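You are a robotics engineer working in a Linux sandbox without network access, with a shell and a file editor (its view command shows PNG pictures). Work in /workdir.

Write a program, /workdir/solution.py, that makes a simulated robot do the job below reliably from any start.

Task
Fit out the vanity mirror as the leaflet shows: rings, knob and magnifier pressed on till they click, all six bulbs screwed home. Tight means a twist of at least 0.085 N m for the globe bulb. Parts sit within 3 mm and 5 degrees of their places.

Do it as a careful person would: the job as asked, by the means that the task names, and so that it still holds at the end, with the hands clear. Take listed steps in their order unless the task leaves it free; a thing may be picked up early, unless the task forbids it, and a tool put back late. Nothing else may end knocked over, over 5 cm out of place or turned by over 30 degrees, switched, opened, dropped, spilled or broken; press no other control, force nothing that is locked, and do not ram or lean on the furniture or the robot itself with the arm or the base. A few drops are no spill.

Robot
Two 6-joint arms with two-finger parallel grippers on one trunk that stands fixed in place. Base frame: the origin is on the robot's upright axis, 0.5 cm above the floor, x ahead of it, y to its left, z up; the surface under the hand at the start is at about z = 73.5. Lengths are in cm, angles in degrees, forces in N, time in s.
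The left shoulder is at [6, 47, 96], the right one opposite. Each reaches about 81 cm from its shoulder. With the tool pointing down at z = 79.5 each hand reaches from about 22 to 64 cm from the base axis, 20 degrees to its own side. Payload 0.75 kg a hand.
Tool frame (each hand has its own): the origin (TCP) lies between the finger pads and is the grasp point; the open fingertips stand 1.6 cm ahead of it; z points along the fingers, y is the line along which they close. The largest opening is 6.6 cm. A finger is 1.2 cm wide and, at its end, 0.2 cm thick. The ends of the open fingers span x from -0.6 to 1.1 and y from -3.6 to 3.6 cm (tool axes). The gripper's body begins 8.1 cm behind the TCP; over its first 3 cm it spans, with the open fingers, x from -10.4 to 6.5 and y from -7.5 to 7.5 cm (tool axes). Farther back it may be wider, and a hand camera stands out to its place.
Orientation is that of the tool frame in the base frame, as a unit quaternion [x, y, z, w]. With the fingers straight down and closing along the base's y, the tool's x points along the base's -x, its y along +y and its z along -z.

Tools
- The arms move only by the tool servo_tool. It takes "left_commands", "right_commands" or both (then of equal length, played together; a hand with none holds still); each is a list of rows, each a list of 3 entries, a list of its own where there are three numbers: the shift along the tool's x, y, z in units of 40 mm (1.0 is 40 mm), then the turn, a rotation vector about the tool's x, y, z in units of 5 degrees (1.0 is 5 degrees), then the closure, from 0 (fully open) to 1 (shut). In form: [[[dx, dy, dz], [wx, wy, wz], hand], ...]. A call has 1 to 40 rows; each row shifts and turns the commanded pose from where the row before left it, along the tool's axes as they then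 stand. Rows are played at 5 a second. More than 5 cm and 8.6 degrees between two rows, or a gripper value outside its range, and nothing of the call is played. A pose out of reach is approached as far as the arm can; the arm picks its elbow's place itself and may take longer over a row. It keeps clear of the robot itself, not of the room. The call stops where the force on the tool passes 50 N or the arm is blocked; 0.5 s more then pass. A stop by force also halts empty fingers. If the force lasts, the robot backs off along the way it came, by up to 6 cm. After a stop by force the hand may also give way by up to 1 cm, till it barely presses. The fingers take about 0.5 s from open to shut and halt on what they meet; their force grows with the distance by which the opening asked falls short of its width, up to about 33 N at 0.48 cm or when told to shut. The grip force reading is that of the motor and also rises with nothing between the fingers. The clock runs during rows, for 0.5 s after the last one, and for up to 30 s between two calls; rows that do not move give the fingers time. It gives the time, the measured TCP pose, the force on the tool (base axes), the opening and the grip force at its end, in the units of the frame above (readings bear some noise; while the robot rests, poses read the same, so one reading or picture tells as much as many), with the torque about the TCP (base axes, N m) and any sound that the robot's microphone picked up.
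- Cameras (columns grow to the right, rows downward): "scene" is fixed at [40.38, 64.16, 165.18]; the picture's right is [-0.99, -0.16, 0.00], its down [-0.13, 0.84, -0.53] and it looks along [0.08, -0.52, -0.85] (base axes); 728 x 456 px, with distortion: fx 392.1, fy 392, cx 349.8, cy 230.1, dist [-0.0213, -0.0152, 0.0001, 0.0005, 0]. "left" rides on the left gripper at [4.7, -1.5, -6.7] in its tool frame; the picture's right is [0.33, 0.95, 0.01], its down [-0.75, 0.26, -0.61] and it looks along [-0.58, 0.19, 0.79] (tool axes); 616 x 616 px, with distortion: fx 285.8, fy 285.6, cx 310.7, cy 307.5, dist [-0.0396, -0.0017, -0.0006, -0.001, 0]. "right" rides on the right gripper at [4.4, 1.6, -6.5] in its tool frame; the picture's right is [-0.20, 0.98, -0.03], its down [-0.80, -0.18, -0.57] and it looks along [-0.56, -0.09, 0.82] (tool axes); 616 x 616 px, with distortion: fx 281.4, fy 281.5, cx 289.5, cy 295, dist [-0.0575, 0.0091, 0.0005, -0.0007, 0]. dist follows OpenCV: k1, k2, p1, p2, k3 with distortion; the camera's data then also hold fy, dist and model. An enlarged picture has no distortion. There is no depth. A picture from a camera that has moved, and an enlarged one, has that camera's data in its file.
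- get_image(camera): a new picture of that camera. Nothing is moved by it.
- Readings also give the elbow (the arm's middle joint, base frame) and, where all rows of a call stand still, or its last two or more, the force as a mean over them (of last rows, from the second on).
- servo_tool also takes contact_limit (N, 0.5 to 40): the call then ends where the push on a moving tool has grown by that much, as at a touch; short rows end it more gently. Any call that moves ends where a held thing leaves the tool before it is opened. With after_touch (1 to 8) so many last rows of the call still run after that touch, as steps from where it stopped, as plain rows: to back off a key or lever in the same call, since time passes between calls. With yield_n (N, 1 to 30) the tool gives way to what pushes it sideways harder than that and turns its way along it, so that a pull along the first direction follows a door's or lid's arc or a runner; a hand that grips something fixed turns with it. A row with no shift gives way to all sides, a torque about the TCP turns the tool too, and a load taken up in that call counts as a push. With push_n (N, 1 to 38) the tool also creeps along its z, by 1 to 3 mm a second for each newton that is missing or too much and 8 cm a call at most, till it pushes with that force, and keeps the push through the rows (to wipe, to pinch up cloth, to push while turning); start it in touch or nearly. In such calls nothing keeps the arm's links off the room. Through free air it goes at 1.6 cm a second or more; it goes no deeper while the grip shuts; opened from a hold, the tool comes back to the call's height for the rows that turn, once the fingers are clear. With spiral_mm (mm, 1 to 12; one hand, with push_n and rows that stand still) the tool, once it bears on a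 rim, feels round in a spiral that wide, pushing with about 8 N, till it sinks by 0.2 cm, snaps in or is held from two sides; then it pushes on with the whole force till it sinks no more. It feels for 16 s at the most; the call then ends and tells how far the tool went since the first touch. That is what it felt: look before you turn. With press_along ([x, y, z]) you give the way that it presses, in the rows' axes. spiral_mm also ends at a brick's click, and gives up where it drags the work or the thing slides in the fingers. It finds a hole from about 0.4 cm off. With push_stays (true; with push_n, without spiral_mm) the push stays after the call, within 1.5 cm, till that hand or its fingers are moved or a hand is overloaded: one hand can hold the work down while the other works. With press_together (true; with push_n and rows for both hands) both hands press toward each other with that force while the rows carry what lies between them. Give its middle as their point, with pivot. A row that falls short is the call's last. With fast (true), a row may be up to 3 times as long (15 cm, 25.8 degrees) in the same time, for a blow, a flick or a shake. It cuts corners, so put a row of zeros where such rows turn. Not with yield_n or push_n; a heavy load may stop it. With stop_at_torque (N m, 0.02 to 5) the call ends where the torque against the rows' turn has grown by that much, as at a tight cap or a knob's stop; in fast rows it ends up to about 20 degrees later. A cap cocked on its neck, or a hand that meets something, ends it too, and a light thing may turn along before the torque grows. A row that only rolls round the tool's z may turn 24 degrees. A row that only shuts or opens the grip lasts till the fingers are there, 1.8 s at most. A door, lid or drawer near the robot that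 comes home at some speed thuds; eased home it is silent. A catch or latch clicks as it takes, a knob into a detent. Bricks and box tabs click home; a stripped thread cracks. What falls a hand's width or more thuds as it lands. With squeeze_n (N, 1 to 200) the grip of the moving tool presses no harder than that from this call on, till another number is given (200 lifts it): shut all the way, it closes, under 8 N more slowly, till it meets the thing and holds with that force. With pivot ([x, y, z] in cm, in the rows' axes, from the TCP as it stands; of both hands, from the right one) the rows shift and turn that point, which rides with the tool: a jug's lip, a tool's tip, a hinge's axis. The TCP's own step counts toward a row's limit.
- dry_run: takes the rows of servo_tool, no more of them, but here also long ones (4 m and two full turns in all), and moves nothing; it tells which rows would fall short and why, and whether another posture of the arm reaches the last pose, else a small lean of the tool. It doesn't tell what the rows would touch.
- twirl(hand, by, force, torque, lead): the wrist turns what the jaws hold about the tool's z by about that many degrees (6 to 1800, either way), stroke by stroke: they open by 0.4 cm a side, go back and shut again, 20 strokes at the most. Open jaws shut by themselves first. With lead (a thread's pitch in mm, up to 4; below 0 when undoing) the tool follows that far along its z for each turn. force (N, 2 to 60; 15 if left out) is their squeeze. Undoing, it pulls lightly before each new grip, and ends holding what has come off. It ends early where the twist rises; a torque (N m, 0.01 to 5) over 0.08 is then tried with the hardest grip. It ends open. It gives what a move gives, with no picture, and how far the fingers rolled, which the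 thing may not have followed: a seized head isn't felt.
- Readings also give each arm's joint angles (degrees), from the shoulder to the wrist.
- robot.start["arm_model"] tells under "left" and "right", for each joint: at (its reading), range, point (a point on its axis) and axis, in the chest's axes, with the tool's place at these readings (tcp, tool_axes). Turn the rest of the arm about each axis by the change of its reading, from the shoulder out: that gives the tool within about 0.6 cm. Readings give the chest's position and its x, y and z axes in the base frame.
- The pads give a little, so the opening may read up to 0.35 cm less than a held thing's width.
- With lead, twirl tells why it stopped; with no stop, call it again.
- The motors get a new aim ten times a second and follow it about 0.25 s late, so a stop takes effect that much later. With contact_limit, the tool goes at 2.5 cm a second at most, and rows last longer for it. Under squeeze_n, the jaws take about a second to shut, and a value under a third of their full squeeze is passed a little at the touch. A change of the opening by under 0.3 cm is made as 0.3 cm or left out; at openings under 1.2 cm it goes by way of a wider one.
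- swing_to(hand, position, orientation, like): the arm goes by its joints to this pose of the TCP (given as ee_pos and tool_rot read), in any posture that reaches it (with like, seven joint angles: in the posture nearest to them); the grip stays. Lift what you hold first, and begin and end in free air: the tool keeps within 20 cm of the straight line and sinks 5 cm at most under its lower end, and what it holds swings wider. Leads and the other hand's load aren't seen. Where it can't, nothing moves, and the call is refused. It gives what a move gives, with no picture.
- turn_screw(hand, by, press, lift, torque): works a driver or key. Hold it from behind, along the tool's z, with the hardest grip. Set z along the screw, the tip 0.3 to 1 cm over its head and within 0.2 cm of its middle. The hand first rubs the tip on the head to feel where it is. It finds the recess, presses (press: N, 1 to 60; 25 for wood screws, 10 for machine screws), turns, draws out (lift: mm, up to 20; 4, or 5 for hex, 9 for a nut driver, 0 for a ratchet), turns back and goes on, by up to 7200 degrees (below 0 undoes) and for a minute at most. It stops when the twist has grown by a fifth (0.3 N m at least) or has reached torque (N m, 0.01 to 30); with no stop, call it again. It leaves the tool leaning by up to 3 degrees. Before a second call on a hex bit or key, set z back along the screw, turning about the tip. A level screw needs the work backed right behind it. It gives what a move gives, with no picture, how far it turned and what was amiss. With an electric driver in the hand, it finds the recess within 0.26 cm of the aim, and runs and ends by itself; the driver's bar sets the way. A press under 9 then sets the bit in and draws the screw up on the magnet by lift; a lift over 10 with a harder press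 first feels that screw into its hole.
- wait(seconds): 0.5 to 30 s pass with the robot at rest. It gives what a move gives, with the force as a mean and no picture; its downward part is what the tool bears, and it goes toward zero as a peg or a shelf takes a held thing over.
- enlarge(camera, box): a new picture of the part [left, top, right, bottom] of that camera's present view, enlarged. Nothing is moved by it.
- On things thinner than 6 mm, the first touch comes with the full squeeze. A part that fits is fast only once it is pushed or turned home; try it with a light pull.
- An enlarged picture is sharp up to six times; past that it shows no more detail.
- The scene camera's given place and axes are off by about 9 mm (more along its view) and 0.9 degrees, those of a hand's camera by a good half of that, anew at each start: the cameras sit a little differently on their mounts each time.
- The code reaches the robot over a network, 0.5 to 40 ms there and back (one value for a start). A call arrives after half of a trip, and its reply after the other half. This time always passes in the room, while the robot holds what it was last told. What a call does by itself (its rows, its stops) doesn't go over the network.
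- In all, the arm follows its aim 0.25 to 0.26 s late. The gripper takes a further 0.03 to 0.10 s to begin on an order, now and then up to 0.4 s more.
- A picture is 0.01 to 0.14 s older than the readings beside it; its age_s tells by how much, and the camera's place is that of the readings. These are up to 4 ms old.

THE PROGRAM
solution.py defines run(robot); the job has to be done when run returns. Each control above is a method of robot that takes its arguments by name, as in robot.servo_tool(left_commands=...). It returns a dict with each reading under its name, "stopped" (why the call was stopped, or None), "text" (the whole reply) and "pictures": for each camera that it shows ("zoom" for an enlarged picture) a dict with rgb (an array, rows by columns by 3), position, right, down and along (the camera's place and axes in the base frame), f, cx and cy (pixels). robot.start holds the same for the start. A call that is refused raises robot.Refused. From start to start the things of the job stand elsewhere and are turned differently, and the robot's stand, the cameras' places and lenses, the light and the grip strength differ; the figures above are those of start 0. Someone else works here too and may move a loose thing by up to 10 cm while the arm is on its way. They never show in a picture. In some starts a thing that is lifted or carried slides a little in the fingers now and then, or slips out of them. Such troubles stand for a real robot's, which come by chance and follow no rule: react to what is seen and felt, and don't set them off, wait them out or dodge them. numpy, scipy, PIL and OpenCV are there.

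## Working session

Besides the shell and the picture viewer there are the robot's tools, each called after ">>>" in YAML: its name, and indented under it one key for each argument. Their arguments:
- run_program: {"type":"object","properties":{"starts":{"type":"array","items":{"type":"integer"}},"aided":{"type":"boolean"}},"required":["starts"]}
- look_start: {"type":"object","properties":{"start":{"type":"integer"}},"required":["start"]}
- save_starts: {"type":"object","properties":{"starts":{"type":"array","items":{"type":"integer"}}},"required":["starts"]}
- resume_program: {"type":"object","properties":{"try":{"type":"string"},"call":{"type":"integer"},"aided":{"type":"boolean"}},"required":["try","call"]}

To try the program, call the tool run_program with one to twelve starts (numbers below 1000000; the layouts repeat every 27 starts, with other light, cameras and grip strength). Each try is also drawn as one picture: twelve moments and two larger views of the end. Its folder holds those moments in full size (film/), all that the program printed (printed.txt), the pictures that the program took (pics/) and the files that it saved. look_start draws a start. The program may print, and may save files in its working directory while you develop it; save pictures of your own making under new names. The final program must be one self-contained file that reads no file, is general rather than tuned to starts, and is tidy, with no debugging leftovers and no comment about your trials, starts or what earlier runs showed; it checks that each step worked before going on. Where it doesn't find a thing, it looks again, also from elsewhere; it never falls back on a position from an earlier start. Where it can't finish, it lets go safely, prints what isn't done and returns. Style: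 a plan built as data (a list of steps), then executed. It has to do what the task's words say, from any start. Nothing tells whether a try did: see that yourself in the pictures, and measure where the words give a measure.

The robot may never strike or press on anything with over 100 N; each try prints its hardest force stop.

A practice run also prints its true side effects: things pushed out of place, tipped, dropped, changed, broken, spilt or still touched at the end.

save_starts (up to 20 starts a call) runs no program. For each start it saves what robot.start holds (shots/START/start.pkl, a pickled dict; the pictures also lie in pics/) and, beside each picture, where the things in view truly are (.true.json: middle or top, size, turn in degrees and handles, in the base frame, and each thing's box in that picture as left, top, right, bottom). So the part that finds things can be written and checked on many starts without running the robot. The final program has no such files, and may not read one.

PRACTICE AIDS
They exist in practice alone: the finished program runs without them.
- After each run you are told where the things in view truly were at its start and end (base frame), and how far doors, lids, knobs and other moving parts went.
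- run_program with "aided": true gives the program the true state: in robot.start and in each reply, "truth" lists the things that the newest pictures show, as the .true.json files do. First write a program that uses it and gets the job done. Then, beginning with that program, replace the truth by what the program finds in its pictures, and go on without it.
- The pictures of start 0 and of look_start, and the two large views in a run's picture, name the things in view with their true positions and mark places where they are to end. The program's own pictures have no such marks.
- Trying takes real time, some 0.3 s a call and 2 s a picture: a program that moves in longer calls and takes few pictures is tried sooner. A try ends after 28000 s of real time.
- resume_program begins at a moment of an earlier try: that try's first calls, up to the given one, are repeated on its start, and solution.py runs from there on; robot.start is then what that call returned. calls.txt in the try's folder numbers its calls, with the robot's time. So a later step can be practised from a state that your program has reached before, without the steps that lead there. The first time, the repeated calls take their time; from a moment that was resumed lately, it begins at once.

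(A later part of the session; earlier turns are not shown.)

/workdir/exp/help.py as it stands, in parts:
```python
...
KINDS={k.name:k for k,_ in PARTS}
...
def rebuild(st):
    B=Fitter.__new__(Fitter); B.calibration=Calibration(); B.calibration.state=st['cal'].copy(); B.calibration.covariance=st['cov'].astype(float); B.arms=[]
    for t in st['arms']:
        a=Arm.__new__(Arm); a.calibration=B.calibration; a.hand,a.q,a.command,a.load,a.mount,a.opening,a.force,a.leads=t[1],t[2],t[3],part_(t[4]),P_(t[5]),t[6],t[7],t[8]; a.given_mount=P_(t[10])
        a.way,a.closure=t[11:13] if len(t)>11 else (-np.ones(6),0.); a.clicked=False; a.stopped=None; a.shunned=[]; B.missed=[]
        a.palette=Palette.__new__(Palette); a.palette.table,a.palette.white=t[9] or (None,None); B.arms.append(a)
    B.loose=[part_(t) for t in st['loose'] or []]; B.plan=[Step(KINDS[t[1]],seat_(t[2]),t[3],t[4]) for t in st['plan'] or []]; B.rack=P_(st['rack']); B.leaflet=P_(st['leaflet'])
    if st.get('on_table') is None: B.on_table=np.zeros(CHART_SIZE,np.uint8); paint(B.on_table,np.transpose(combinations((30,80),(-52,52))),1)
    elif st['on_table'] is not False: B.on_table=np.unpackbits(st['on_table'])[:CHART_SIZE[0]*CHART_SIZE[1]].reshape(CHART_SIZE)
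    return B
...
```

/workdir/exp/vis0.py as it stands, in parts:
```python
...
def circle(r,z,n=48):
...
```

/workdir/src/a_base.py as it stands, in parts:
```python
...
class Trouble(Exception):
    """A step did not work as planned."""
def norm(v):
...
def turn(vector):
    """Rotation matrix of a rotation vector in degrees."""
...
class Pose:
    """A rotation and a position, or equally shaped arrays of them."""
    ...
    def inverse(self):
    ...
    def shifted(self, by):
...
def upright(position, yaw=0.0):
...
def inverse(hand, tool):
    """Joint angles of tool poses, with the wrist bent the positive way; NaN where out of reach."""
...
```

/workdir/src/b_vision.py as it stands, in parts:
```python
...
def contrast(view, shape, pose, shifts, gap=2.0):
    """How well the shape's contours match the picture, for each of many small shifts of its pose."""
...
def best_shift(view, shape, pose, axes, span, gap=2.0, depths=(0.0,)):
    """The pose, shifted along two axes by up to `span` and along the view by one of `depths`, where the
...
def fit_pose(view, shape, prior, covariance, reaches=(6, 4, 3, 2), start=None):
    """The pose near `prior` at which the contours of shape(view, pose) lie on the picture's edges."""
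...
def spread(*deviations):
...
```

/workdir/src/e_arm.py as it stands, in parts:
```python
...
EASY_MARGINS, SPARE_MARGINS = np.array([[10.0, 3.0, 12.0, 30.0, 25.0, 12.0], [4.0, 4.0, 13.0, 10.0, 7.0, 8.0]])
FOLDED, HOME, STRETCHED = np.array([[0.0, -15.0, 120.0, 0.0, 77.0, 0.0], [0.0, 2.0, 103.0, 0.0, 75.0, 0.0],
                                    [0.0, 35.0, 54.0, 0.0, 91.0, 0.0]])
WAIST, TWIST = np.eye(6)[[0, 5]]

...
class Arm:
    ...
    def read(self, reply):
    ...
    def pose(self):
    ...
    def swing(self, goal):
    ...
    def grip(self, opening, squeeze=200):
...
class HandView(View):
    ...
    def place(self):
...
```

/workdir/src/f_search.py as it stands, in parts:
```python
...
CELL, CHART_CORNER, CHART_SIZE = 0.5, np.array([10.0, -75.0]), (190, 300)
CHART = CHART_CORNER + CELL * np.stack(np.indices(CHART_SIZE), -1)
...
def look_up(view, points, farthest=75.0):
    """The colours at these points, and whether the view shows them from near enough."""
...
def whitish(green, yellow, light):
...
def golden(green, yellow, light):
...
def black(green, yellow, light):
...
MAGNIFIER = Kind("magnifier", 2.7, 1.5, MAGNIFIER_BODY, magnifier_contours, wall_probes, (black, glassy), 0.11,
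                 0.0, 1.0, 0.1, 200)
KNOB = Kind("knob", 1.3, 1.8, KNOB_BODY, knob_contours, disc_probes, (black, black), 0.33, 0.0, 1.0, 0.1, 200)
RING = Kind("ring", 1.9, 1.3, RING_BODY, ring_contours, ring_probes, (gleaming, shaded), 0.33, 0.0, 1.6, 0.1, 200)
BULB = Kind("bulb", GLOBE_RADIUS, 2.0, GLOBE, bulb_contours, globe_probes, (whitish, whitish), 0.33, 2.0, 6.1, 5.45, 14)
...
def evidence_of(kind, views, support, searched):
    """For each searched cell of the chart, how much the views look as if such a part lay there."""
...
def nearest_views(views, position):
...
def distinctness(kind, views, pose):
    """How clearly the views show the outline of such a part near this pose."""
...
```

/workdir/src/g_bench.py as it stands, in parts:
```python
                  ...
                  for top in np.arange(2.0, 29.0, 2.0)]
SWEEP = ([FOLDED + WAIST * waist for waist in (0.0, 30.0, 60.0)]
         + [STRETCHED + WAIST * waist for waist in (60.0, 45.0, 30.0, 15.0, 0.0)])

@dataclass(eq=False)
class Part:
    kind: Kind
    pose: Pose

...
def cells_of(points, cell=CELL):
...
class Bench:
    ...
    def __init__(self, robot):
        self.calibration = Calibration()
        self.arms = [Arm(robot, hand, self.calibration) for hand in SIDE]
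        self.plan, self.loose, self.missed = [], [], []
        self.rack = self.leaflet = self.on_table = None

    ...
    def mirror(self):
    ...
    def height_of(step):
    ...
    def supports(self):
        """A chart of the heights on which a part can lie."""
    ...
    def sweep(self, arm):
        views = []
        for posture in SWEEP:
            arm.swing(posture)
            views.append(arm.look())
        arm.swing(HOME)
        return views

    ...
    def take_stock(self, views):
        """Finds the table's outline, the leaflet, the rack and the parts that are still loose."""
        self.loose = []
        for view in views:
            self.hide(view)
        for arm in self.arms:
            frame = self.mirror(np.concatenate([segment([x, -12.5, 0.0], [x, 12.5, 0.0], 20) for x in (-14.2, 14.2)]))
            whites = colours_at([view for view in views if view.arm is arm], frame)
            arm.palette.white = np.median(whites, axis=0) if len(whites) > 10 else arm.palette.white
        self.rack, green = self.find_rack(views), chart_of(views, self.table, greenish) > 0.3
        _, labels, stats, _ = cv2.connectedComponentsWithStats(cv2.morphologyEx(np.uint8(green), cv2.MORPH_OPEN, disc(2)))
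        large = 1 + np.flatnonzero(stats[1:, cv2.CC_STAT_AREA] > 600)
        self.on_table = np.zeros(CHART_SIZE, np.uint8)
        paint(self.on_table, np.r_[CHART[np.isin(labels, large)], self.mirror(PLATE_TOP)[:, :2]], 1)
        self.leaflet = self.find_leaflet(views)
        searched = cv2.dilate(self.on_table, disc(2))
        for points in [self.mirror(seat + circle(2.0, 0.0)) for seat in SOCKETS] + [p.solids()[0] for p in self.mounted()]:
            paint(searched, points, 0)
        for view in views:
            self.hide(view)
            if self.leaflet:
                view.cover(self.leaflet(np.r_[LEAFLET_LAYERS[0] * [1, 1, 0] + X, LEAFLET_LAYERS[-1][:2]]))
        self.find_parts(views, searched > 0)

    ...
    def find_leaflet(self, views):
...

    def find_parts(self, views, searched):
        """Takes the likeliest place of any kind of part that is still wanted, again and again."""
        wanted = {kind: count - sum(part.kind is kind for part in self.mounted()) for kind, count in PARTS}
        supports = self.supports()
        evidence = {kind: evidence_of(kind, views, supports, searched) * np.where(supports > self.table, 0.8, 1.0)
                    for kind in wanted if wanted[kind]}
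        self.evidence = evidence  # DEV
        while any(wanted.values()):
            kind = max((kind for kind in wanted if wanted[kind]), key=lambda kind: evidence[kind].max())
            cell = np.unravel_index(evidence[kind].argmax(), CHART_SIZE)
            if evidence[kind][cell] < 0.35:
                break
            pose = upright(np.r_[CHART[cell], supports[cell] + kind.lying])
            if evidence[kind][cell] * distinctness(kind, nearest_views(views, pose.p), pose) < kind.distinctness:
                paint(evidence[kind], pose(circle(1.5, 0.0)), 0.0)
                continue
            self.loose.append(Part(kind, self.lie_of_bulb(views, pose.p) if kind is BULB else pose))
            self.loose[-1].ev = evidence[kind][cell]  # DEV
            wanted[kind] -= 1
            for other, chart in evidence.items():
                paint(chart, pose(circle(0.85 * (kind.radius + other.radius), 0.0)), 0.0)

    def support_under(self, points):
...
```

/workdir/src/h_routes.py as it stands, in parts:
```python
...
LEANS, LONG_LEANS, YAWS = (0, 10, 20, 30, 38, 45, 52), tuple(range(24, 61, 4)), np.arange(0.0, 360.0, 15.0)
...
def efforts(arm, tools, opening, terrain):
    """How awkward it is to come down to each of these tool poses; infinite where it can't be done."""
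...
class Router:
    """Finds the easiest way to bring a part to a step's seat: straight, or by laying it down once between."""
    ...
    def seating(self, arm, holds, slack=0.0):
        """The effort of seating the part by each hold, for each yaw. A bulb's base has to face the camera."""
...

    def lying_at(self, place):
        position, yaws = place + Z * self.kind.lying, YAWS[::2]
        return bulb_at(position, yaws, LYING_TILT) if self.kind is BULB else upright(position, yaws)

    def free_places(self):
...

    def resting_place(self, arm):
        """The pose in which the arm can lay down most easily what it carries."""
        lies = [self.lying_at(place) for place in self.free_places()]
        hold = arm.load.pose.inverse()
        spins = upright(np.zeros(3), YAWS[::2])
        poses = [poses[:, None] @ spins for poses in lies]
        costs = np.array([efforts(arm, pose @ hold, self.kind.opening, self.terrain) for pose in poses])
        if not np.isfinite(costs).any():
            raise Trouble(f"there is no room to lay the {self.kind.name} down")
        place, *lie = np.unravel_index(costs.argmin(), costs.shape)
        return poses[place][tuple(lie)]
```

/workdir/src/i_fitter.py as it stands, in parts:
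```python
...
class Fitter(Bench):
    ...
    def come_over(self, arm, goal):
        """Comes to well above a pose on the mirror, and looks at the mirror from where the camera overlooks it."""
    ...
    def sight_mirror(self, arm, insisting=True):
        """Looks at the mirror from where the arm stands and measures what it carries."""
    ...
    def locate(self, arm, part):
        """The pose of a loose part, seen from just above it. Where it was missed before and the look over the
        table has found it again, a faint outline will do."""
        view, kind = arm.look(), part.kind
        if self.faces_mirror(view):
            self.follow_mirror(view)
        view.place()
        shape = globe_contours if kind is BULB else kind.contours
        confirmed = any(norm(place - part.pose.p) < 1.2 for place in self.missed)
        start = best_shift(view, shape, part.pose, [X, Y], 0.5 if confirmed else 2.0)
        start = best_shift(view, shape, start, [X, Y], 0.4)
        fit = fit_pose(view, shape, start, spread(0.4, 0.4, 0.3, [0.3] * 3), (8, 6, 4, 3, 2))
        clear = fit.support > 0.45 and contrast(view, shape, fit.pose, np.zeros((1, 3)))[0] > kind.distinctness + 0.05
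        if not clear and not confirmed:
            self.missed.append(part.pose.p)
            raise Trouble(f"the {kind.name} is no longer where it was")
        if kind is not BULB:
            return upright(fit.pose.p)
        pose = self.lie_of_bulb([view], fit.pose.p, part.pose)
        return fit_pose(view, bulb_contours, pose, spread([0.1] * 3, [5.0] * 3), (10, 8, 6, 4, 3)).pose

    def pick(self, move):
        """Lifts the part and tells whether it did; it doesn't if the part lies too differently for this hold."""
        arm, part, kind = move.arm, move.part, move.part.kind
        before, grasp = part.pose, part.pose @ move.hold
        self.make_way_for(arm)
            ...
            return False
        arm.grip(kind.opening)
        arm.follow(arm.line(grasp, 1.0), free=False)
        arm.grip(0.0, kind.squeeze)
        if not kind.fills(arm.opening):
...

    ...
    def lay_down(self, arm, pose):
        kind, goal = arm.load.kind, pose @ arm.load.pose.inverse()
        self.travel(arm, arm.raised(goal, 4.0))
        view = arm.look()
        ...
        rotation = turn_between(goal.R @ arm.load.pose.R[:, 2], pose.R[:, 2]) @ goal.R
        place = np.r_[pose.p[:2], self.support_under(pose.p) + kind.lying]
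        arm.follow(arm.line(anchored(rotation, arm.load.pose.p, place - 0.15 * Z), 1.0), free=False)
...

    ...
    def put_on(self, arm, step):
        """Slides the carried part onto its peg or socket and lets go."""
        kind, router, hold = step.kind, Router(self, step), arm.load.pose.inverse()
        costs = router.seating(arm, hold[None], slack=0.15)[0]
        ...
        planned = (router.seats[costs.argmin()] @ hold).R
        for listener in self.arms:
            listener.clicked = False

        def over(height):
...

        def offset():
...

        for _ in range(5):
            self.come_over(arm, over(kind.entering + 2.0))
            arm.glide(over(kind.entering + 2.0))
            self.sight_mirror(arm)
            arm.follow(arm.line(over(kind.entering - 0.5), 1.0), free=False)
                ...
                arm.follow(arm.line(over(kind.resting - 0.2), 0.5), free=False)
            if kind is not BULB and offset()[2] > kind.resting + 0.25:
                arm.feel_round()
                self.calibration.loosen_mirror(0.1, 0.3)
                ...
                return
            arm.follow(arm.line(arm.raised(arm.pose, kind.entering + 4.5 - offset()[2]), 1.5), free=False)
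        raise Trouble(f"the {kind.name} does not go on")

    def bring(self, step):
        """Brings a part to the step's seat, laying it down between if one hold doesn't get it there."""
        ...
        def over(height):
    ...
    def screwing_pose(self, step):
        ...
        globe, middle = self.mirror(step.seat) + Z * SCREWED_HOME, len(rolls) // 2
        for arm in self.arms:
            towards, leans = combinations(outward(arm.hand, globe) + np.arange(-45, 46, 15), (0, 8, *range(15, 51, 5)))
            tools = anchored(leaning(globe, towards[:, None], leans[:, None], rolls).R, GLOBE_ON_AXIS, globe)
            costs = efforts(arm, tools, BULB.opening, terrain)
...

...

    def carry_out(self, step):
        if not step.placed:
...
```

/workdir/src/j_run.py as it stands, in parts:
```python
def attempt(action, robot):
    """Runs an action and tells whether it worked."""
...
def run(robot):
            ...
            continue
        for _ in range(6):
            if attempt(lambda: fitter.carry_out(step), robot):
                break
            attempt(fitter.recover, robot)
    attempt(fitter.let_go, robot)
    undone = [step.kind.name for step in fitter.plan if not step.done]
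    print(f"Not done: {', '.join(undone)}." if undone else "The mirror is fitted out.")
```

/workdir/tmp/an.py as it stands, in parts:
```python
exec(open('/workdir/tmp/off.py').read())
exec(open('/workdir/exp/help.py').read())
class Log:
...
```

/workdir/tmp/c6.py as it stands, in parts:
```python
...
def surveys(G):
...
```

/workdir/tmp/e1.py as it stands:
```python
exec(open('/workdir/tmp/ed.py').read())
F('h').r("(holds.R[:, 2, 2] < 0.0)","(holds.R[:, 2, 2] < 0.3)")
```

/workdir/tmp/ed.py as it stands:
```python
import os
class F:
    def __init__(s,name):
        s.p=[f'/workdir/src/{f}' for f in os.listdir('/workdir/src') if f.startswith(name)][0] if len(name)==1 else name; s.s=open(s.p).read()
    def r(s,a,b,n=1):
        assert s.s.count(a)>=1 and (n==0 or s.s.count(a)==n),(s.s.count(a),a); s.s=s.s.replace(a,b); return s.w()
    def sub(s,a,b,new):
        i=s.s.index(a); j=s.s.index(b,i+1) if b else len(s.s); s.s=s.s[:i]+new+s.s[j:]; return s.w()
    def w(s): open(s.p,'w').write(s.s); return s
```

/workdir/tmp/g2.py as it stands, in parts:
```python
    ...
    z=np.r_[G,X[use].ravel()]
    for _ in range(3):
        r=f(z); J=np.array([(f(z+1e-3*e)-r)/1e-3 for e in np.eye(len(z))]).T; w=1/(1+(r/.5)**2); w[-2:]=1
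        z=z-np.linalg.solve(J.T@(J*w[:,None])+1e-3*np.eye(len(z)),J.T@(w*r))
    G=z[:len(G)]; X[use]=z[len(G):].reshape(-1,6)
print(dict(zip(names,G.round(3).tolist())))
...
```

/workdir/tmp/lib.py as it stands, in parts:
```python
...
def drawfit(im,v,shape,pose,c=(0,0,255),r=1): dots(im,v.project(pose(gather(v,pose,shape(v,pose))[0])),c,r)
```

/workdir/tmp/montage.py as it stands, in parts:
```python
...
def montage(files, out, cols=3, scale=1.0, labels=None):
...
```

```bash
cd /workdir && cat runs/028_start232/printed.txt; python tmp/an.py 028_start232 80 200 | grep -v mirror| cut -c1-160; cat tmp/c6.py; python tmp/an.py 028_start231 850 890 | grep -v mirror| cut -c1-160
```

```text
Setback: the magnifier is no longer where it was
Setback: no magnifier lies where it can be taken
Setback: the magnifier is no longer where it was
Setback: the fingers missed the magnifier
Setback: the magnifier is no longer where it was
Setback: the magnifier is no longer where it was
Not done: magnifier.
calls 1007 pics 236 t 1713 cpu 90
      80 None snap
82 == magnifier [ -3.5 -10. ] t 127
82 move 0.0 right [ 33.5  -20.5   76.66] lean 0  
87 !locate the magnifier is no longer where it was
87   recover
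128 == magnifier [ -3.5 -10. ] t 180
128 !best_move no magnifier lies where it can be taken
128   recover
166 == magnifier [ -3.5 -10. ] t 228
166 move 0.0 right [ 28.   -20.    76.65] lean 0  
171 !locate the magnifier is no longer where it was
171   recover
NOSHOW=1
exec(open('/workdir/tmp/an.py').read())
def verify(B,views,kind,p):
    vs=sorted([v for v in views if look_up(v,p+circle(kind.radius+.5,0,12))[1].mean()>.9],key=lambda v:norm(v.pose.p-p))[:4]; shape=globe_contours if kind is BULB else kind.contours
    if not vs: return 0
    return np.mean([contrast(v,shape,best_shift(v,shape,upright(p),[X,Y],.7,1.),np.zeros((1,3)),1.5)[0] for v in vs])
def report(B,views,T):
    m=[t for t in T if t['name']=='vanity mirror'][0]; D=upright(np.add(m['centre'],[0,0,.5]),m['yaw'])@B.mirror.inverse(); used=set(); E=[];AX=[];bad=[]
    for t in T:
        if t['name'] not in NAMES: continue
        P=truepose(t)
        if any(norm((D@q.pose).p-P.p)<1.5 for q in B.mounted()): continue
        c=[p for p in B.loose if p.kind is NAMES[t['name']]]; p=min(c,key=lambda p:norm((D@p.pose).p-P.p)) if c else None
        e=norm(flat((D@p.pose).p-P.p)) if p else 9
        if e>1.5: bad.append((t['name'],t['centre'])); continue
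        used.add(p); E.append(e)
        if p.kind is BULB: AX.append(round(angle_between((D@p.pose).R[:,2],P.R[:,2])))
    txt=''
    for k,ch in B.evidence.items():
        ps=[p for p in used if p.kind is k]; c=np.unravel_index(ch.argmax(),CHART_SIZE); q=np.r_[CHART[c],B.supports()[c]+k.lying]
        txt+=f" {k.name[0]} {min([p.ev for p in ps] or [0]):.2f}/{min([verify(B,views,k,p.pose.p) for p in ps] or [0]):.2f} vs {ch.max():.2f}/{verify(B,views,k,q):.2f}"
    print(f'err {np.max(E):.2f} axes',*AX,txt,'MISS' if bad else '',*bad,*[('FALSE',p.kind.name,p.pose.p,round(p.ev,2)) for p in B.loose if p not in used])
def surveys(G):
    for i,e in G.notes('>take_stock'):
        B=G.bench(e['state']); ns=[n for n,c in G.calls.items() if c['call']=='get_image' and n<=e['n']]; k=2*len(SWEEP); ns=ns[:k] if len(ns)<=k+6 else ns[-k:]
        views=[G.view(B,n) for n in ns]; T=[]
        for v in views:
            for t in v.truth or []:
                if not any(t['name']==u['name'] and norm(np.subtract(t['centre'],u['centre']))<.5 for u in T): T.append(t)
        yield e['n'],B,views,T
if __name__=='__main__':
  for a in sys.argv[1:]:
    if a.startswith('018'):
        ts=Bench.take_stock; SW=SWEEP[:]
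        def keep(s,views): s.views=views; ts(s,views)
        Bench.take_stock=keep; rb=Replay(a); B=Bench(rb); B.get_to_know(); print(a[-2:],end=' '); report(B,B.views,rb.T); Bench.take_stock=ts
    else:
        for n,B,views,T in surveys(Log(a)): B.take_stock(views); print(n,end=' '); report(B,views,T)
851   bulb_height 4.602 0.82
      856 stopped in row 15 (left hand): the held thing left the tool; the commanded pose is now the measured one None
857   tighten 0.352 0.82
863   bulb_height 4.567 0.86
863 == bulb [11.6 -8. ] t 1691
863 move 16.7 left [40.15 19.88 75.34] lean 24 relay [52.   48.   75.36]
868  locate 0.88 [-0.04 -0.02  0.03  0.69  1.67 -6.89]
873  load 0.72 49 [-0.02 -0.01  0.02 -0.06  1.31 -0.24] w3.68
873   lay_down
877  load 0.60 32 [-0.03 -0.02  0.04 -0.57 -0.97 -0.69] w3.68
880 move 3.6 left [52.29 47.84 75.36] lean 38  
886  locate 1.00 [-0.2  -0.02  0.01  5.75  0.64  6.09]
```

View /workdir/runs/028_start232/film.png

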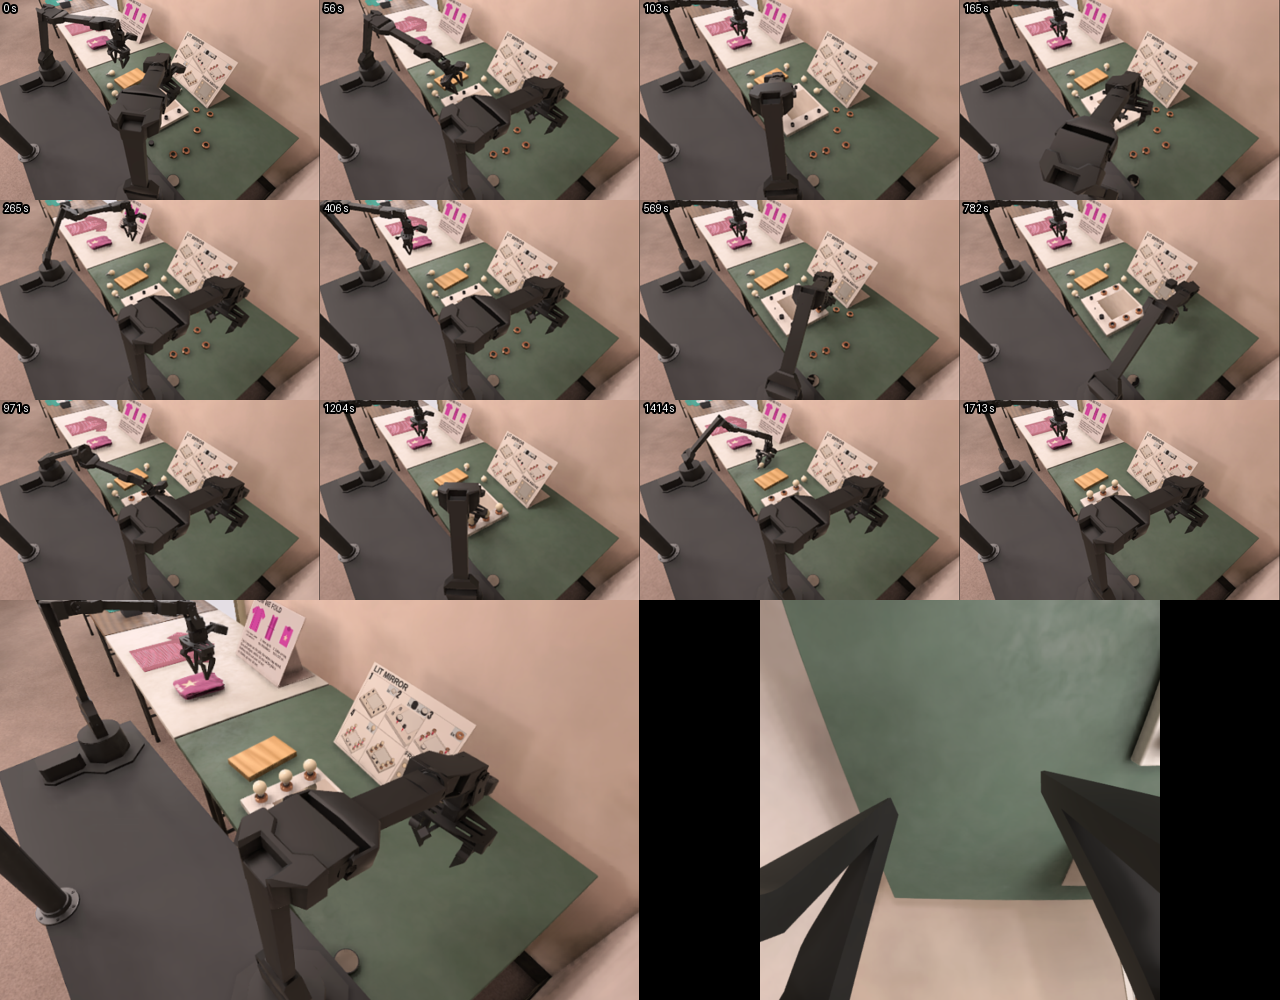

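```bash
cd /workdir && cat > tmp/c7.py <<'E'
NOSHOW=1
src=open('/workdir/tmp/c6.py').read().split("if __name__")[0]; exec(src)
G=Log(sys.argv[1]); kind=KINDS[sys.argv[3]]
for n,B,views,T in surveys(G):
    if n<int(sys.argv[2]): continue
    B.take_stock(views); print(n,[(p.kind.name,p.pose.p,round(p.ev,2)) for p in B.loose if p.kind is kind],[t['centre'] for t in T if NAMES.get(t['name']) is kind])
    ev=evidence_of(kind,views,B.supports(),np.ones(CHART_SIZE,bool))
    im=cv2.applyColorMap(np.uint8(np.clip(ev,0,1)*255),cv2.COLORMAP_JET); im[cv2.morphologyEx(B.on_table,cv2.MORPH_GRADIENT,np.ones((2,2)))>0]=255
    ims=[cv2.resize(im[::-1,::-1],(616,390))]
    if len(sys.argv)>4:
        p=np.array([float(sys.argv[4]),float(sys.argv[5]),B.table]); c=cells_of(p); w=ev[c[0]-10:c[0]+11,c[1]-10:c[1]+11]; k=np.array(np.unravel_index(w.argmax(),w.shape))+c-10; p=np.r_[CHART[tuple(k)],B.supports()[tuple(k)]+kind.lying]
        print(p,w.max(),[round(distinctness(kind,[v],upright(p)),2) for v in nearest_views(views,p)])
        for v in sorted([v for v in views if look_up(v,p[None])[1][0]],key=lambda v:norm(v.pose.p-p))[:5]:
            b=bgr(v); drawfit(b,v,kind.contours,upright(p),(255,0,255)); ims.append(b)
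    ims[0]=np.vstack([ims[0],np.zeros((226,616,3),np.uint8)]); montage(ims,'tmp/m0.png',3,.75,[str(i) for i in range(len(ims))]); break
E
rm -f tmp/m0.png; python tmp/c7.py 028_start232 100 magnifier 27 -45
```

```text
128 [] []
[ 22.   -46.    74.06] 0.5003628099799933 []
```

View /workdir/tmp/m0.png

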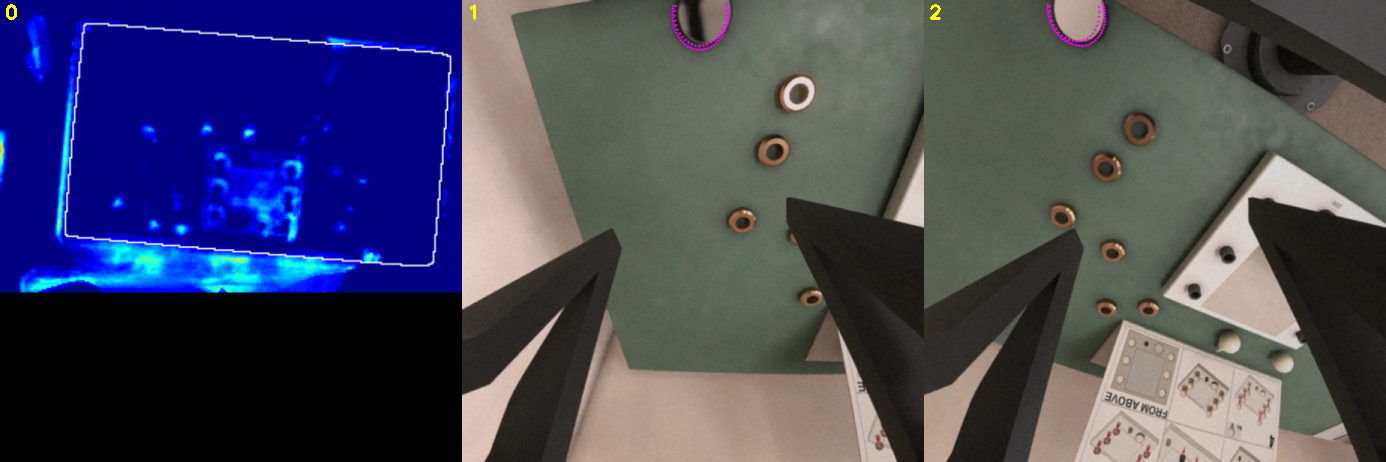

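```bash
cd /workdir && cat > tmp/c8.py <<'E'
NOSHOW=1
src=open('/workdir/tmp/c6.py').read().split("if __name__")[0]; exec(src)
import collections; S=collections.defaultdict(list)
for d in sys.argv[1:]:
  G=Log(d)
  for n,B,views,T in surveys(G):
    if not B.plan: continue
    for s in B.plan:
        if s.placed and not s.done: continue
        if s.kind is RING and any(o.placed and o.seat is s.seat and o.kind is BULB for o in B.plan): continue
        if s.kind is BULB and not any(o.placed and o.seat is s.seat and o.kind is RING for o in B.plan): continue
        P=B.mirror@upright(s.seat+Z*B.height_of(s)); vs=nearest_views(views,P.p)[:3]
        shape=globe_contours if s.kind is BULB else s.kind.contours
        d1=np.mean([contrast(v,shape,best_shift(v,shape,P,[X,Y],.25,1.),np.zeros((1,3)),1.5)[0] for v in vs])
        d2=np.mean([fit_pose(v,shape,P,spread(.15,.15,.15,[.1]*3),(3,2,2)).support for v in vs])
        pts={BULB:circle(.5,1.6,12),RING:circle(1.75,1.15,12),KNOB:circle(.9,1.8,12),MAGNIFIER:circle(2.7,.7,24)}[s.kind]
        tones=[v.arm.palette.tones(look_up(v,B.mirror(s.seat+pts))[0]) for v in vs]
        S[s.kind.name,s.placed].append((d1,d2,np.mean([black(*t).mean() for t in tones]),np.mean([whitish(*t).mean() for t in tones]),np.mean([golden(*t).mean() for t in tones])))
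for k in sorted(S):
    A=np.array(S[k]); print(k,len(A),*[f'{n} {np.percentile(A[:,i],[0,5,50,95,100])}' for i,n in enumerate(('dist','sup','black','white','gold'))],sep='\n   ')
E
python tmp/c8.py runs/027* runs/028*
```

```text
('bulb', False)
   84
   dist [0.09 0.17 0.25 0.32 0.36]
   sup [0.08 0.16 0.22 0.33 0.35]
   black [0.56 0.67 0.92 1.   1.  ]
   white [0.   0.   0.   0.06 0.09]
   gold [0.   0.   0.11 0.32 0.38]
('bulb', True)
   60
   dist [0.49 0.49 0.72 0.77 0.81]
   sup [0.75 0.79 0.89 0.94 0.95]
   black [0.   0.   0.03 0.2  0.31]
   white [0.05 0.34 0.66 0.98 1.  ]
   gold [0.   0.   0.02 0.11 0.38]
('knob', False)
   5
   dist [0.09 0.09 0.1  0.12 0.12]
   sup [0.04 0.06 0.16 0.18 0.18]
   black [0. 0. 0. 0. 0.]
   white [0.93 0.93 0.95 0.98 0.98]
   gold [0. 0. 0. 0. 0.]
('knob', True)
   41
   dist [0.9  0.9  0.92 0.95 0.95]
   sup [0.77 0.81 0.9  0.92 0.93]
   black [0.62 0.67 0.96 1.   1.  ]
   white [0.   0.   0.   0.3  0.33]
   gold [0.   0.   0.   0.03 0.11]
('magnifier', False)
   12
   dist [0.03 0.05 0.06 0.27 0.27]
   sup [0.01 0.02 0.04 0.24 0.24]
   black [0.   0.   0.   0.05 0.06]
   white [0.86 0.87 1.   1.   1.  ]
   gold [0. 0. 0. 0. 0.]
('magnifier', True)
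   34
   dist [0.72 0.75 0.81 0.85 0.87]
   sup [0.75 0.77 0.85 0.9  0.91]
   black [0.35 0.37 0.5  0.67 0.68]
   white [0.02 0.04 0.2  0.33 0.37]
   gold [0.   0.01 0.02 0.13 0.33]
('ring', False)
   123
   dist [0.39 0.42 0.5  0.58 0.64]
   sup [0.42 0.46 0.54 0.65 0.88]
   black [0.   0.   0.01 0.16 0.18]
   white [0.02 0.69 0.91 1.   1.  ]
   gold [0.   0.   0.   0.01 1.  ]
('ring', True)
   84
   dist [0.52 0.55 0.65 0.76 0.79]
   sup [0.61 0.71 0.81 0.94 0.97]
   black [0.   0.   0.01 0.05 0.07]
   white [0.01 0.14 0.28 0.48 0.59]
   gold [0.44 0.59 0.83 0.92 0.99]
```

```bash
cd /workdir && cat tmp/sp.py; python tmp/sp.py runs/027* runs/028* | tail -75 | cut -c1-150; cat runs/027*/printed.txt runs/028*/printed.txt | grep Setback | sort | uniq -c | sort -rn
```

```text
NOSHOW=1
exec(open('/workdir/tmp/an.py').read())
from collections import Counter
rows=[];C=Counter()
for run in sys.argv[1:]:
    G=Log(run)
    for i,e in enumerate(G.L):
        t=e.get('tag')
        if t=='>put_on': hand=e['args'][1][1]; step=e['args'][2]; first=True; C[step[1]]+=1
        elif t=='<sight_mirror': st=e['state']
        elif t=='>feel_round' and first:
            first=False; B=G.bench(st); a=[x for x in B.arms if x.hand==hand][0]; k=KINDS[step[1]]; S=B.mirror(step[2]); o=[]
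            for n in (e['n'],e['n']+1):
                a.read(G.calls[n]['r']); yaw=heading(a.pose.R[:,1])-90; o.append((a.carried().pose.p-S-Z*k.entering)@spin(Z,yaw)*10)
            ld=next(x for x in G.L[i:] if x.get('tag')=='<measure_load'); sup=next(x for x in G.L[G.L.index(ld) if 0 else [id(y) for y in G.L].index(id(ld))::-1] if x.get('tag')=='<fit_pose')['result'][2]
            rows.append((step[1][0],o[1][2]<-7,f"{run[-3:]}:{e['n']} L{lean_of(a.pose):.0f} {o[0].round(1)} {o[1].round(1)} dt{G.calls[n]['r']['t']-G.calls[n-1]['r']['t']:.0f} s{sup:.2f} sw{a.load.pose.step_to(part_(ld['args'][1][4]).pose)[4]:.0f}"))
print(C,Counter(r[:2] for r in rows))
for r in sorted(rows): print(*r)
k True 238:68 L20 [ 3.4 -0.7 -4.1] [  1.4  -0.4 -10.4] dt4 s0.91 sw6
k True 265:68 L15 [-0.7  0.9 -2.9] [-0.5 -0.  -9.8] dt6 s0.96 sw-1
m True 221:105 L11 [ 0.7  0.7 -2.3] [ 2.2  0.4 -9.3] dt3 s0.80 sw1
m True 227:103 L1 [ 0.1  0.8 -2.1] [ 0.2  0.4 -8.8] dt4 s0.82 sw0
m True 228:102 L1 [-0.2  0.6 -2.2] [ -0.1   0.  -10.8] dt3 s0.85 sw-0
m True 230:105 L31 [ 0.5 -0.2 -1.8] [ 0.5 -0.1 -8.6] dt3 s0.85 sw1
m True 231:111 L30 [-1.2 -0.4 -2. ] [ -0.4  -0.3 -10.5] dt4 s0.97 sw-1
m True 238:101 L31 [-0.4  0.3 -2.4] [-0.3 -0.3 -9.3] dt4 s1.00 sw-1
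m True 239:132 L16 [-1.7  0.1 -1.4] [ 0.1  0.7 -9.7] dt4 s0.83 sw-1
m True 244:124 L47 [-0.3  0.2 -1.7] [-0.3 -0.2 -9.8] dt5 s0.82 sw2
m True 265:107 L32 [-1.6  2.4 -0.3] [-0.7 -0.  -8.8] dt5 s1.00 sw-1
r False 220:337 L31 [ 2.   0.6 -0.9] [ 0.9 -0.1 -7. ] dt5 s1.00 sw9
r False 226:195 L36 [-1.  -0.1 -0.3] [-0.2 -0.3 -6.2] dt3 s0.38 sw0
r False 226:330 L11 [ 0.1  1.1 -0.3] [ 2.7  1.1 -5.3] dt8 s0.41 sw0
r False 226:522 L22 [ 1.1  8.4 -0.2] [ 3.8  6.1 -2. ] dt17 s0.94 sw4
r False 227:136 L2 [-1.3 -0.6 -0.9] [-0.9 -0.3 -6.8] dt10 s0.94 sw-6
r False 229:315 L14 [-1.6 -1.9 -0. ] [-2.1 -0.4 -5.8] dt7 s0.67 sw2
r False 230:232 L12 [ 1.   1.2 -0.9] [ 3.1  0.3 -6.7] dt4 s0.35 sw0
r False 232:457 L2 [ 0.3  1.2 -0.5] [ 1.9  0.4 -6.7] dt6 s0.47 sw0
r False 244:148 L30 [ 0.9 -1.  -0.8] [ 2.6  0.3 -5.7] dt14 s0.41 sw0
r False 244:209 L32 [-0.6 -0.4 -1. ] [ 2.8  1.  -1.6] dt17 s0.93 sw-0
r False 244:318 L32 [-0.5 -1.3 -0.4] [ 2.8 -0.2 -2.3] dt17 s0.91 sw-2
r False 244:443 L16 [-6.6  3.5 10.5] [-2.   0.  -1.1] dt3 s0.96 sw-4
r False 244:548 L31 [ 0.5  0.6 -1.9] [-1.  -0.7 -2.1] dt17 s0.98 sw1
r True 217:349 L11 [ 1.3 -0.2 -2.4] [  2.2   1.  -10.3] dt17 s0.30 sw0
r True 217:390 L1 [ 1.1 -0.5 -2.2] [  1.4   0.3 -15.9] dt3 s0.82 sw1
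r True 217:445 L31 [ 0.5  0.8 -1.1] [  0.6   0.8 -15.9] dt3 s0.82 sw1
r True 217:494 L37 [ 0.1  1.4 -0.9] [  0.7  -0.  -14.9] dt6 s0.79 sw1
r True 218:138 L15 [ 0.4 -0.8 -1.1] [ -0.2  -0.1 -15.7] dt3 s0.72 sw3
r True 218:242 L0 [-2.   1.6  0.6] [  1.   -1.7 -15.6] dt5 s0.76 sw1
r True 218:321 L42 [ 2.7 -0.3 -0.4] [  4.    0.6 -16.4] dt16 s0.85 sw4
r True 220:200 L2 [ 0.6 -0.3 -0.8] [  0.3   0.1 -14.3] dt4 s0.73 sw0
r True 221:199 L22 [-1.7  1.3  0.1] [-0.7 -0.2 -8. ] dt6 s0.97 sw-7
r True 221:401 L20 [ 0.2 -1.  -1.4] [  1.4  -0.5 -17.3] dt4 s0.80 sw1
r True 222:138 L16 [-1.4  0.  -1.9] [ -0.9   0.4 -15. ] dt3 s0.85 sw-2
r True 222:252 L1 [ 0.5  0.2 -0.9] [  0.4  -0.2 -14.5] dt5 s0.76 sw1
r True 222:357 L11 [ 0.8  1.3 -0.7] [  0.5   1.1 -14.6] dt4 s0.84 sw2
r True 222:394 L47 [  1.3   0.1 -10.3] [  1.5   0.2 -15.1] dt2 s0.85 sw1
r True 222:510 L33 [ 0.   0.6 -2.3] [ -4.    0.5 -15.1] dt18 s0.85 sw3
r True 223:202 L3 [0.4 2.  0.1] [  0.1  -0.  -16. ] dt9 s0.78 sw2
r True 223:294 L32 [-2.7  0.8 -0.2] [  0.8   0.9 -15.1] dt6 s1.00 sw-1
r True 223:334 L42 [  1.   -0.3 -11.6] [ -6.7   0.8 -15.1] dt17 s0.79 sw3
r True 223:427 L31 [-0.2  0.3 -2.5] [ -0.8   2.4 -15.1] dt18 s0.82 sw1
r True 225:228 L1 [ 1.1 -0.2 -0.9] [  0.5  -0.7 -14.8] dt5 s0.80 sw1
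r True 225:263 L2 [ 0.3 -0.4 -1.1] [ -0.   -0.5 -14.4] dt4 s0.87 sw0
r True 225:396 L46 [ 2.   1.1 -0.7] [  1.7   0.  -14.9] dt6 s0.71 sw1
r True 225:439 L31 [ 0.9  1.  -1.4] [  1.7   0.1 -15.3] dt5 s0.77 sw2
r True 226:436 L1 [-0.6  1.  -0.2] [ -0.7   0.4 -14.6] dt6 s0.83 sw-0
r True 226:484 L39 [ 0.2 -0.4 -0.9] [  2.6  -0.  -15.7] dt3 s0.80 sw-1
r True 227:177 L1 [ 1.   0.2 -0.8] [ -0.    0.3 -15.7] dt4 s0.76 sw1
r True 227:231 L46 [ 1.1 -0.2 -2.1] [  1.7  -0.2 -16.1] dt4 s0.69 sw0
r True 228:160 L1 [-1.4 -1.4 -0.2] [ -0.4  -0.5 -14.5] dt4 s0.88 sw0
r True 228:195 L1 [ 0.3 -1.1 -0.8] [  0.4  -0.1 -14.8] dt6 s0.81 sw0
r True 228:232 L27 [-1.4  1.2 -0.7] [-2.1  0.7 -8.1] dt10 s0.93 sw-12
r True 229:136 L0 [-0.4 -0.5 -1. ] [  1.1   0.5 -15.1] dt18 s0.74 sw0
r True 229:257 L1 [ 0.6 -0.8 -0.6] [  0.6  -0.2 -14.6] dt4 s0.76 sw2
r True 229:393 L41 [ 0.6 -0.  -1.4] [ -1.8   0.6 -15.8] dt18 s0.77 sw2
r True 230:137 L14 [-0.7 -2.   0.4] [  2.7   4.6 -15.5] dt7 s0.72 sw4
r True 230:190 L1 [ 0.1 -0.1 -1. ] [ -0.5  -0.  -16.2] dt4 s0.82 sw1
r True 232:396 L19 [-2.8  0.2 -1.1] [-0.7  0.1 -7.9] dt3 s0.99 sw-9
r True 232:499 L31 [ -0.8   0.3 -12.4] [ -1.1  -0.1 -15.9] dt2 s0.85 sw-1
r True 232:523 L16 [-0.1  0.7 -0.9] [  0.    0.  -15.8] dt6 s0.70 sw2
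r True 238:180 L21 [ 0.3 -1.2 -0.7] [  1.8  -0.2 -14.8] dt9 s0.85 sw5
r True 238:378 L32 [-2.6 -0.3 -0.4] [  2.9  -4.1 -15.3] dt13 s0.95 sw-5
r True 239:167 L40 [-0.1 -2.5 -0.2] [  1.1  -0.  -16. ] dt14 s0.77 sw2
r True 239:227 L32 [-1.5 -1.5 -0.6] [ -0.2   0.2 -15.3] dt4 s0.91 sw-2
r True 239:290 L21 [ 1.6  0.8 -0.1] [  0.7   0.1 -10.1] dt6 s0.99 sw9
r True 239:342 L1 [ 0.3 -1.  -0.8] [  0.   -0.2 -15.1] dt3 s0.75 sw1
r True 239:421 L47 [ 0.6  1.2 -1.4] [  1.1   0.8 -14.9] dt5 s0.75 sw1
r True 244:608 L22 [ 0.5 -0.9 -1. ] [  1.   -0.6 -15.2] dt10 s0.83 sw2
r True 244:644 L1 [-0.1 -2.4  0.3] [ -0.2  -0.4 -15. ] dt11 s0.86 sw1
r True 244:699 L32 [ 1.5  0.8 -0.2] [  0.7   0.7 -14.5] dt7 s0.82 sw5
r True 244:759 L1 [-1.1  0.8 -0.8] [ -1.3   0.6 -14.2] dt5 s0.87 sw-0
r True 244:836 L47 [ 1.2  1.  -0.7] [  0.8  -0.2 -14.8] dt5 s0.77 sw5
r True 265:245 L1 [ 1.4 -0.1 -0.1] [  0.2  -0.2 -15.3] dt3 s0.75 sw1
      6 Setback: the ring does not go on
      5 Setback: the ring is no longer where it was
      5 Setback: the magnifier is no longer where it was
      5 Setback: the knob is no longer where it was
      5 Setback: the bulb is not in its socket
      5 Setback: no bulb lies where it can be taken
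      3 Setback: there is no room to lay the ring down
      3 Setback: the mirror is not where it was
      2 Setback: the fingers missed the ring
      2 Setback: the fingers missed the bulb
      2 Setback: the bulb sits badly in the fingers
      2 Setback: the bulb does not go on
      2 Setback: no ring lies where it can be taken
      1 Setback: the ring sits badly in the fingers
      1 Setback: the left arm was stopped: stopped in row 6 (left hand): the held thing left the tool; the commanded pose is now the measured one
      1 Setback: the fingers missed the magnifier
      1 Setback: the bulb does not get tight
      1 Setback: no magnifier lies where it can be taken
```

```bash
cd /workdir && python - <<'E'
exec(open('tmp/ed.py').read())
F('e').sub('FOLDED, HOME, STRETCHED = ','WAIST, TWIST','''TUCKED, FOLDED, HOME, STRETCHED = np.array([[0.0, -15.0, 120.0, 0.0, 100.0, 0.0], [0.0, -15.0, 120.0, 0.0, 77.0, 0.0],
                                            [0.0, 2.0, 103.0, 0.0, 75.0, 0.0], [0.0, 35.0, 54.0, 0.0, 91.0, 0.0]])
''')
g=F('g')
g.sub('SWEEP = (','''

@dataclass(eq=False)
class Part''','''SWEEP = [posture + WAIST * waist for posture, waists in
         ((TUCKED, (45, -10)), (FOLDED, (0, 30, 60)), (STRETCHED, (60, 45, 30, 15, 0))) for waist in waists]
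OTHER_VIEWPOINTS = np.array([[0, 0, 0, 0, 0, 0], [7, -6, 8, 0, 0, 25], [-8, 4, -6, 0, -6, -25]])
''')
g.r('''        self.plan, self.loose, self.missed = [], [], []
''','''        self.plan, self.loose, self.missed, self.setbacks = [], [], [], 0
''')
g.r('''            arm.swing(posture)
''','''            arm.swing(posture + OTHER_VIEWPOINTS[max(self.setbacks - 1, 0) % len(OTHER_VIEWPOINTS)])
''')
g.r('''"""Finds the table's outline, the leaflet, the rack and the parts that are still loose."""''','''"""Finds the table's outline, the leaflet, the rack and the parts that are not yet fast."""''')
g.r('''        self.leaflet = self.find_leaflet(views)
''','''        self.leaflet = self.find_leaflet(views)
        for step in self.plan:
            step.placed = step.done or self.sits_on_seat(step, views)
''')
g.r('''    def find_parts(self, views, searched):
        """Takes the likeliest place of any kind of part that is still wanted, again and again."""
''','''    def sits_on_seat(self, step, views):
        for view in views:
            view.place()
        kind, marks = step.kind, []
        pose = self.mirror @ upright(step.seat + Z * (kind.resting - 0.4 * (kind is BULB)))
        shape = globe_contours if kind is BULB else kind.contours
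        for view in nearest_views(views, pose.p)[:3]:
            if kind is RING:
                marks.append(2.0 * golden(*view.arm.palette.tones(look_up(view, pose(circle(1.75, 1.1)))[0])).mean())
            else:
                start = best_shift(view, shape, pose, [Z, np.zeros(3)], 0.5, 1.0)
                marks.append(fit_pose(view, shape, start, spread([0.15] * 3, [0.1] * 3), (3, 2, 2)).support)
        return np.mean(marks) > 0.58 if marks else step.placed

    def misses_at(self, kind, position):
        return sum(part.kind is kind and norm(part.pose.p - position) < 1.5 for part in self.missed)

    def find_parts(self, views, searched):
        """Takes the likeliest place of any kind of part that is still wanted, again and again. The more
        setbacks there were, the fainter a sign will do, but not where a close look has twice shown nothing."""
        leniency = 1.0 - 0.1 * max(self.setbacks - 2, 0)
''')
g.r('''if evidence[kind][cell] < 0.35:''','''if evidence[kind][cell] < 0.35 * leniency:''')
g.r('''            if evidence[kind][cell] * distinctness(kind, nearest_views(views, pose.p), pose) < kind.distinctness:
''','''            clearness = evidence[kind][cell] * distinctness(kind, nearest_views(views, pose.p), pose)
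            if clearness < kind.distinctness * leniency ** 2 or self.misses_at(kind, pose.p) > 1:
''')
i=F('i')
i.r('''confirmed = any(norm(place - part.pose.p) < 1.2 for place in self.missed)''','''confirmed = self.misses_at(kind, part.pose.p) > 0''')
i.r('''self.missed.append(part.pose.p)''','''self.missed.append(copy.copy(part))''')
i.r('''            arm.grip(kind.opening)
            raise Trouble(f"the fingers missed the {kind.name}")''','''            arm.grip(kind.opening)
            self.missed.append(copy.copy(part))
            raise Trouble(f"the fingers missed the {kind.name}")''')
i.sub('''        kind, router, hold = step.kind, Router(self, step)''','''        for listener in self.arms''','''        kind = step.kind
''')
i.r('''        for _ in range(5):
            self.come_over(arm, over(kind.entering + 2.0))
''','''        for _ in range(5):
            planned = Router(self, step).seating_rotation(arm)
            self.come_over(arm, over(kind.entering + 2.0))
''')
i.r('''            if kind is not BULB and offset()[2] > kind.resting + 0.25:
''','''            if kind is not BULB and kind.resting + 0.25 < offset()[2] < kind.entering + 0.3 and norm(offset()[:2]) < 0.35:
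''')
i.r('''offset()[2]), 1.5), free=False)
        raise Trouble(f"the {kind.name} does not go on")''','''offset()[2]), 1.5), free=False)
            self.sight_mirror(arm, insisting=False)
        raise Trouble(f"the {kind.name} does not go on")''')
i.r('''        for arm in self.arms:
            arm.shunned += [] if arm.at_home else [arm.q]
''','''        self.setbacks += 1
        for arm in self.arms:
            arm.shunned += [] if arm.at_home else [arm.q]
''')
i.sub('''    def carry_out(self, step):''',None,'''    def begin_afresh(self):
        self.setbacks = 0
        for arm in self.arms:
            arm.shunned = []

    def carry_out(self, step):
        if any(arm.load for arm in self.arms):
            raise Trouble("a hand is still full")
        if not step.placed:
            self.bring(step)
        if not step.done:
            (self.screw if step.kind is BULB else self.press)(step)
''')
i.r('''        kind, goal = arm.load.kind, pose @ arm.load.pose.inverse()
''','''        kind, goal, height = arm.load.kind, pose @ arm.load.pose.inverse(), pose.p[2] - self.support_under(pose.p)
''').r('''self.support_under(pose.p) + kind.lying]''','''self.support_under(pose.p) + height]''')
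h=F('h')
h.r('''    def lying_at(self, place):''','''    def seating_rotation(self, arm):
        """The tool's rotation in which the arm seats most easily what it carries."""
        hold = arm.load.pose.inverse()
        costs = self.seating(arm, hold[None], slack=0.15)[0]
        if not np.isfinite(costs).any():
            raise Trouble(f"the {self.kind.name} sits badly in the fingers")
        return (self.seats[costs.argmin()] @ hold).R

    def lying_at(self, place):''')
h.sub('''    def resting_place(self, arm):''',None,'''    def resting_place(self, arm):
        """The pose in which the arm can lay down most easily what it carries; where that has slid far in the
        fingers, a little higher or tilted."""
        hold, spins = arm.load.pose.inverse(), upright(np.zeros(3), YAWS[::2])
        lies = [self.lying_at(place)[:, None] @ spins for place in self.free_places()]
        for lift, tilt in ((0.0, 0.0), (0.5, 0.0), (0.5, 20.0), (0.5, -20.0), (1.2, 0.0), (1.2, 40.0), (1.2, -40.0)):
            poses = [lie.shifted(Z * lift) @ Pose(turn(hold.R[:, 1] * tilt), np.zeros(3)) for lie in lies]
            costs = np.array([efforts(arm, pose @ hold, self.kind.opening, self.terrain) for pose in poses])
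            if np.isfinite(costs).any():
                place, *lie = np.unravel_index(costs.argmin(), costs.shape)
                return poses[place][tuple(lie)]
        raise Trouble(f"there is no room to lay the {self.kind.name} down")
''')
F('j').r('''        for _ in range(6):
''','''        fitter.begin_afresh()
        for _ in range(7):
''').r('''    attempt(fitter.let_go, robot)
''','''    for _ in range(3):
        if attempt(fitter.let_go, robot):
            break
''')
F('exp/help.py').r('B.missed=[]','B.missed=[]; B.setbacks=0')
F('tmp/c6.py').r('k=2*len(SWEEP)',"k=16 if G.dir.split('/')[-1]<'032' else 2*len(SWEEP)")
E
grep -n "clicked" src/*.py
```

```text
src/e_arm.py:40:        self.closure, self.clicked, self.palette, self.load, self.shunned = 0.0, False, None, None, []
src/e_arm.py:59:        self.clicked |= any(sound in str(reply.get("heard")) for sound in ("snap", "click"))
src/g_bench.py:99:    def clicked(self):
src/g_bench.py:100:        return any(arm.clicked for arm in self.arms)
src/i_fitter.py:169:            listener.clicked = False
src/i_fitter.py:198:                step.done = kind is not BULB and self.clicked
src/i_fitter.py:238:            if self.clicked or arm.stopped:
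src/i_fitter.py:243:        step.done = self.clicked
```

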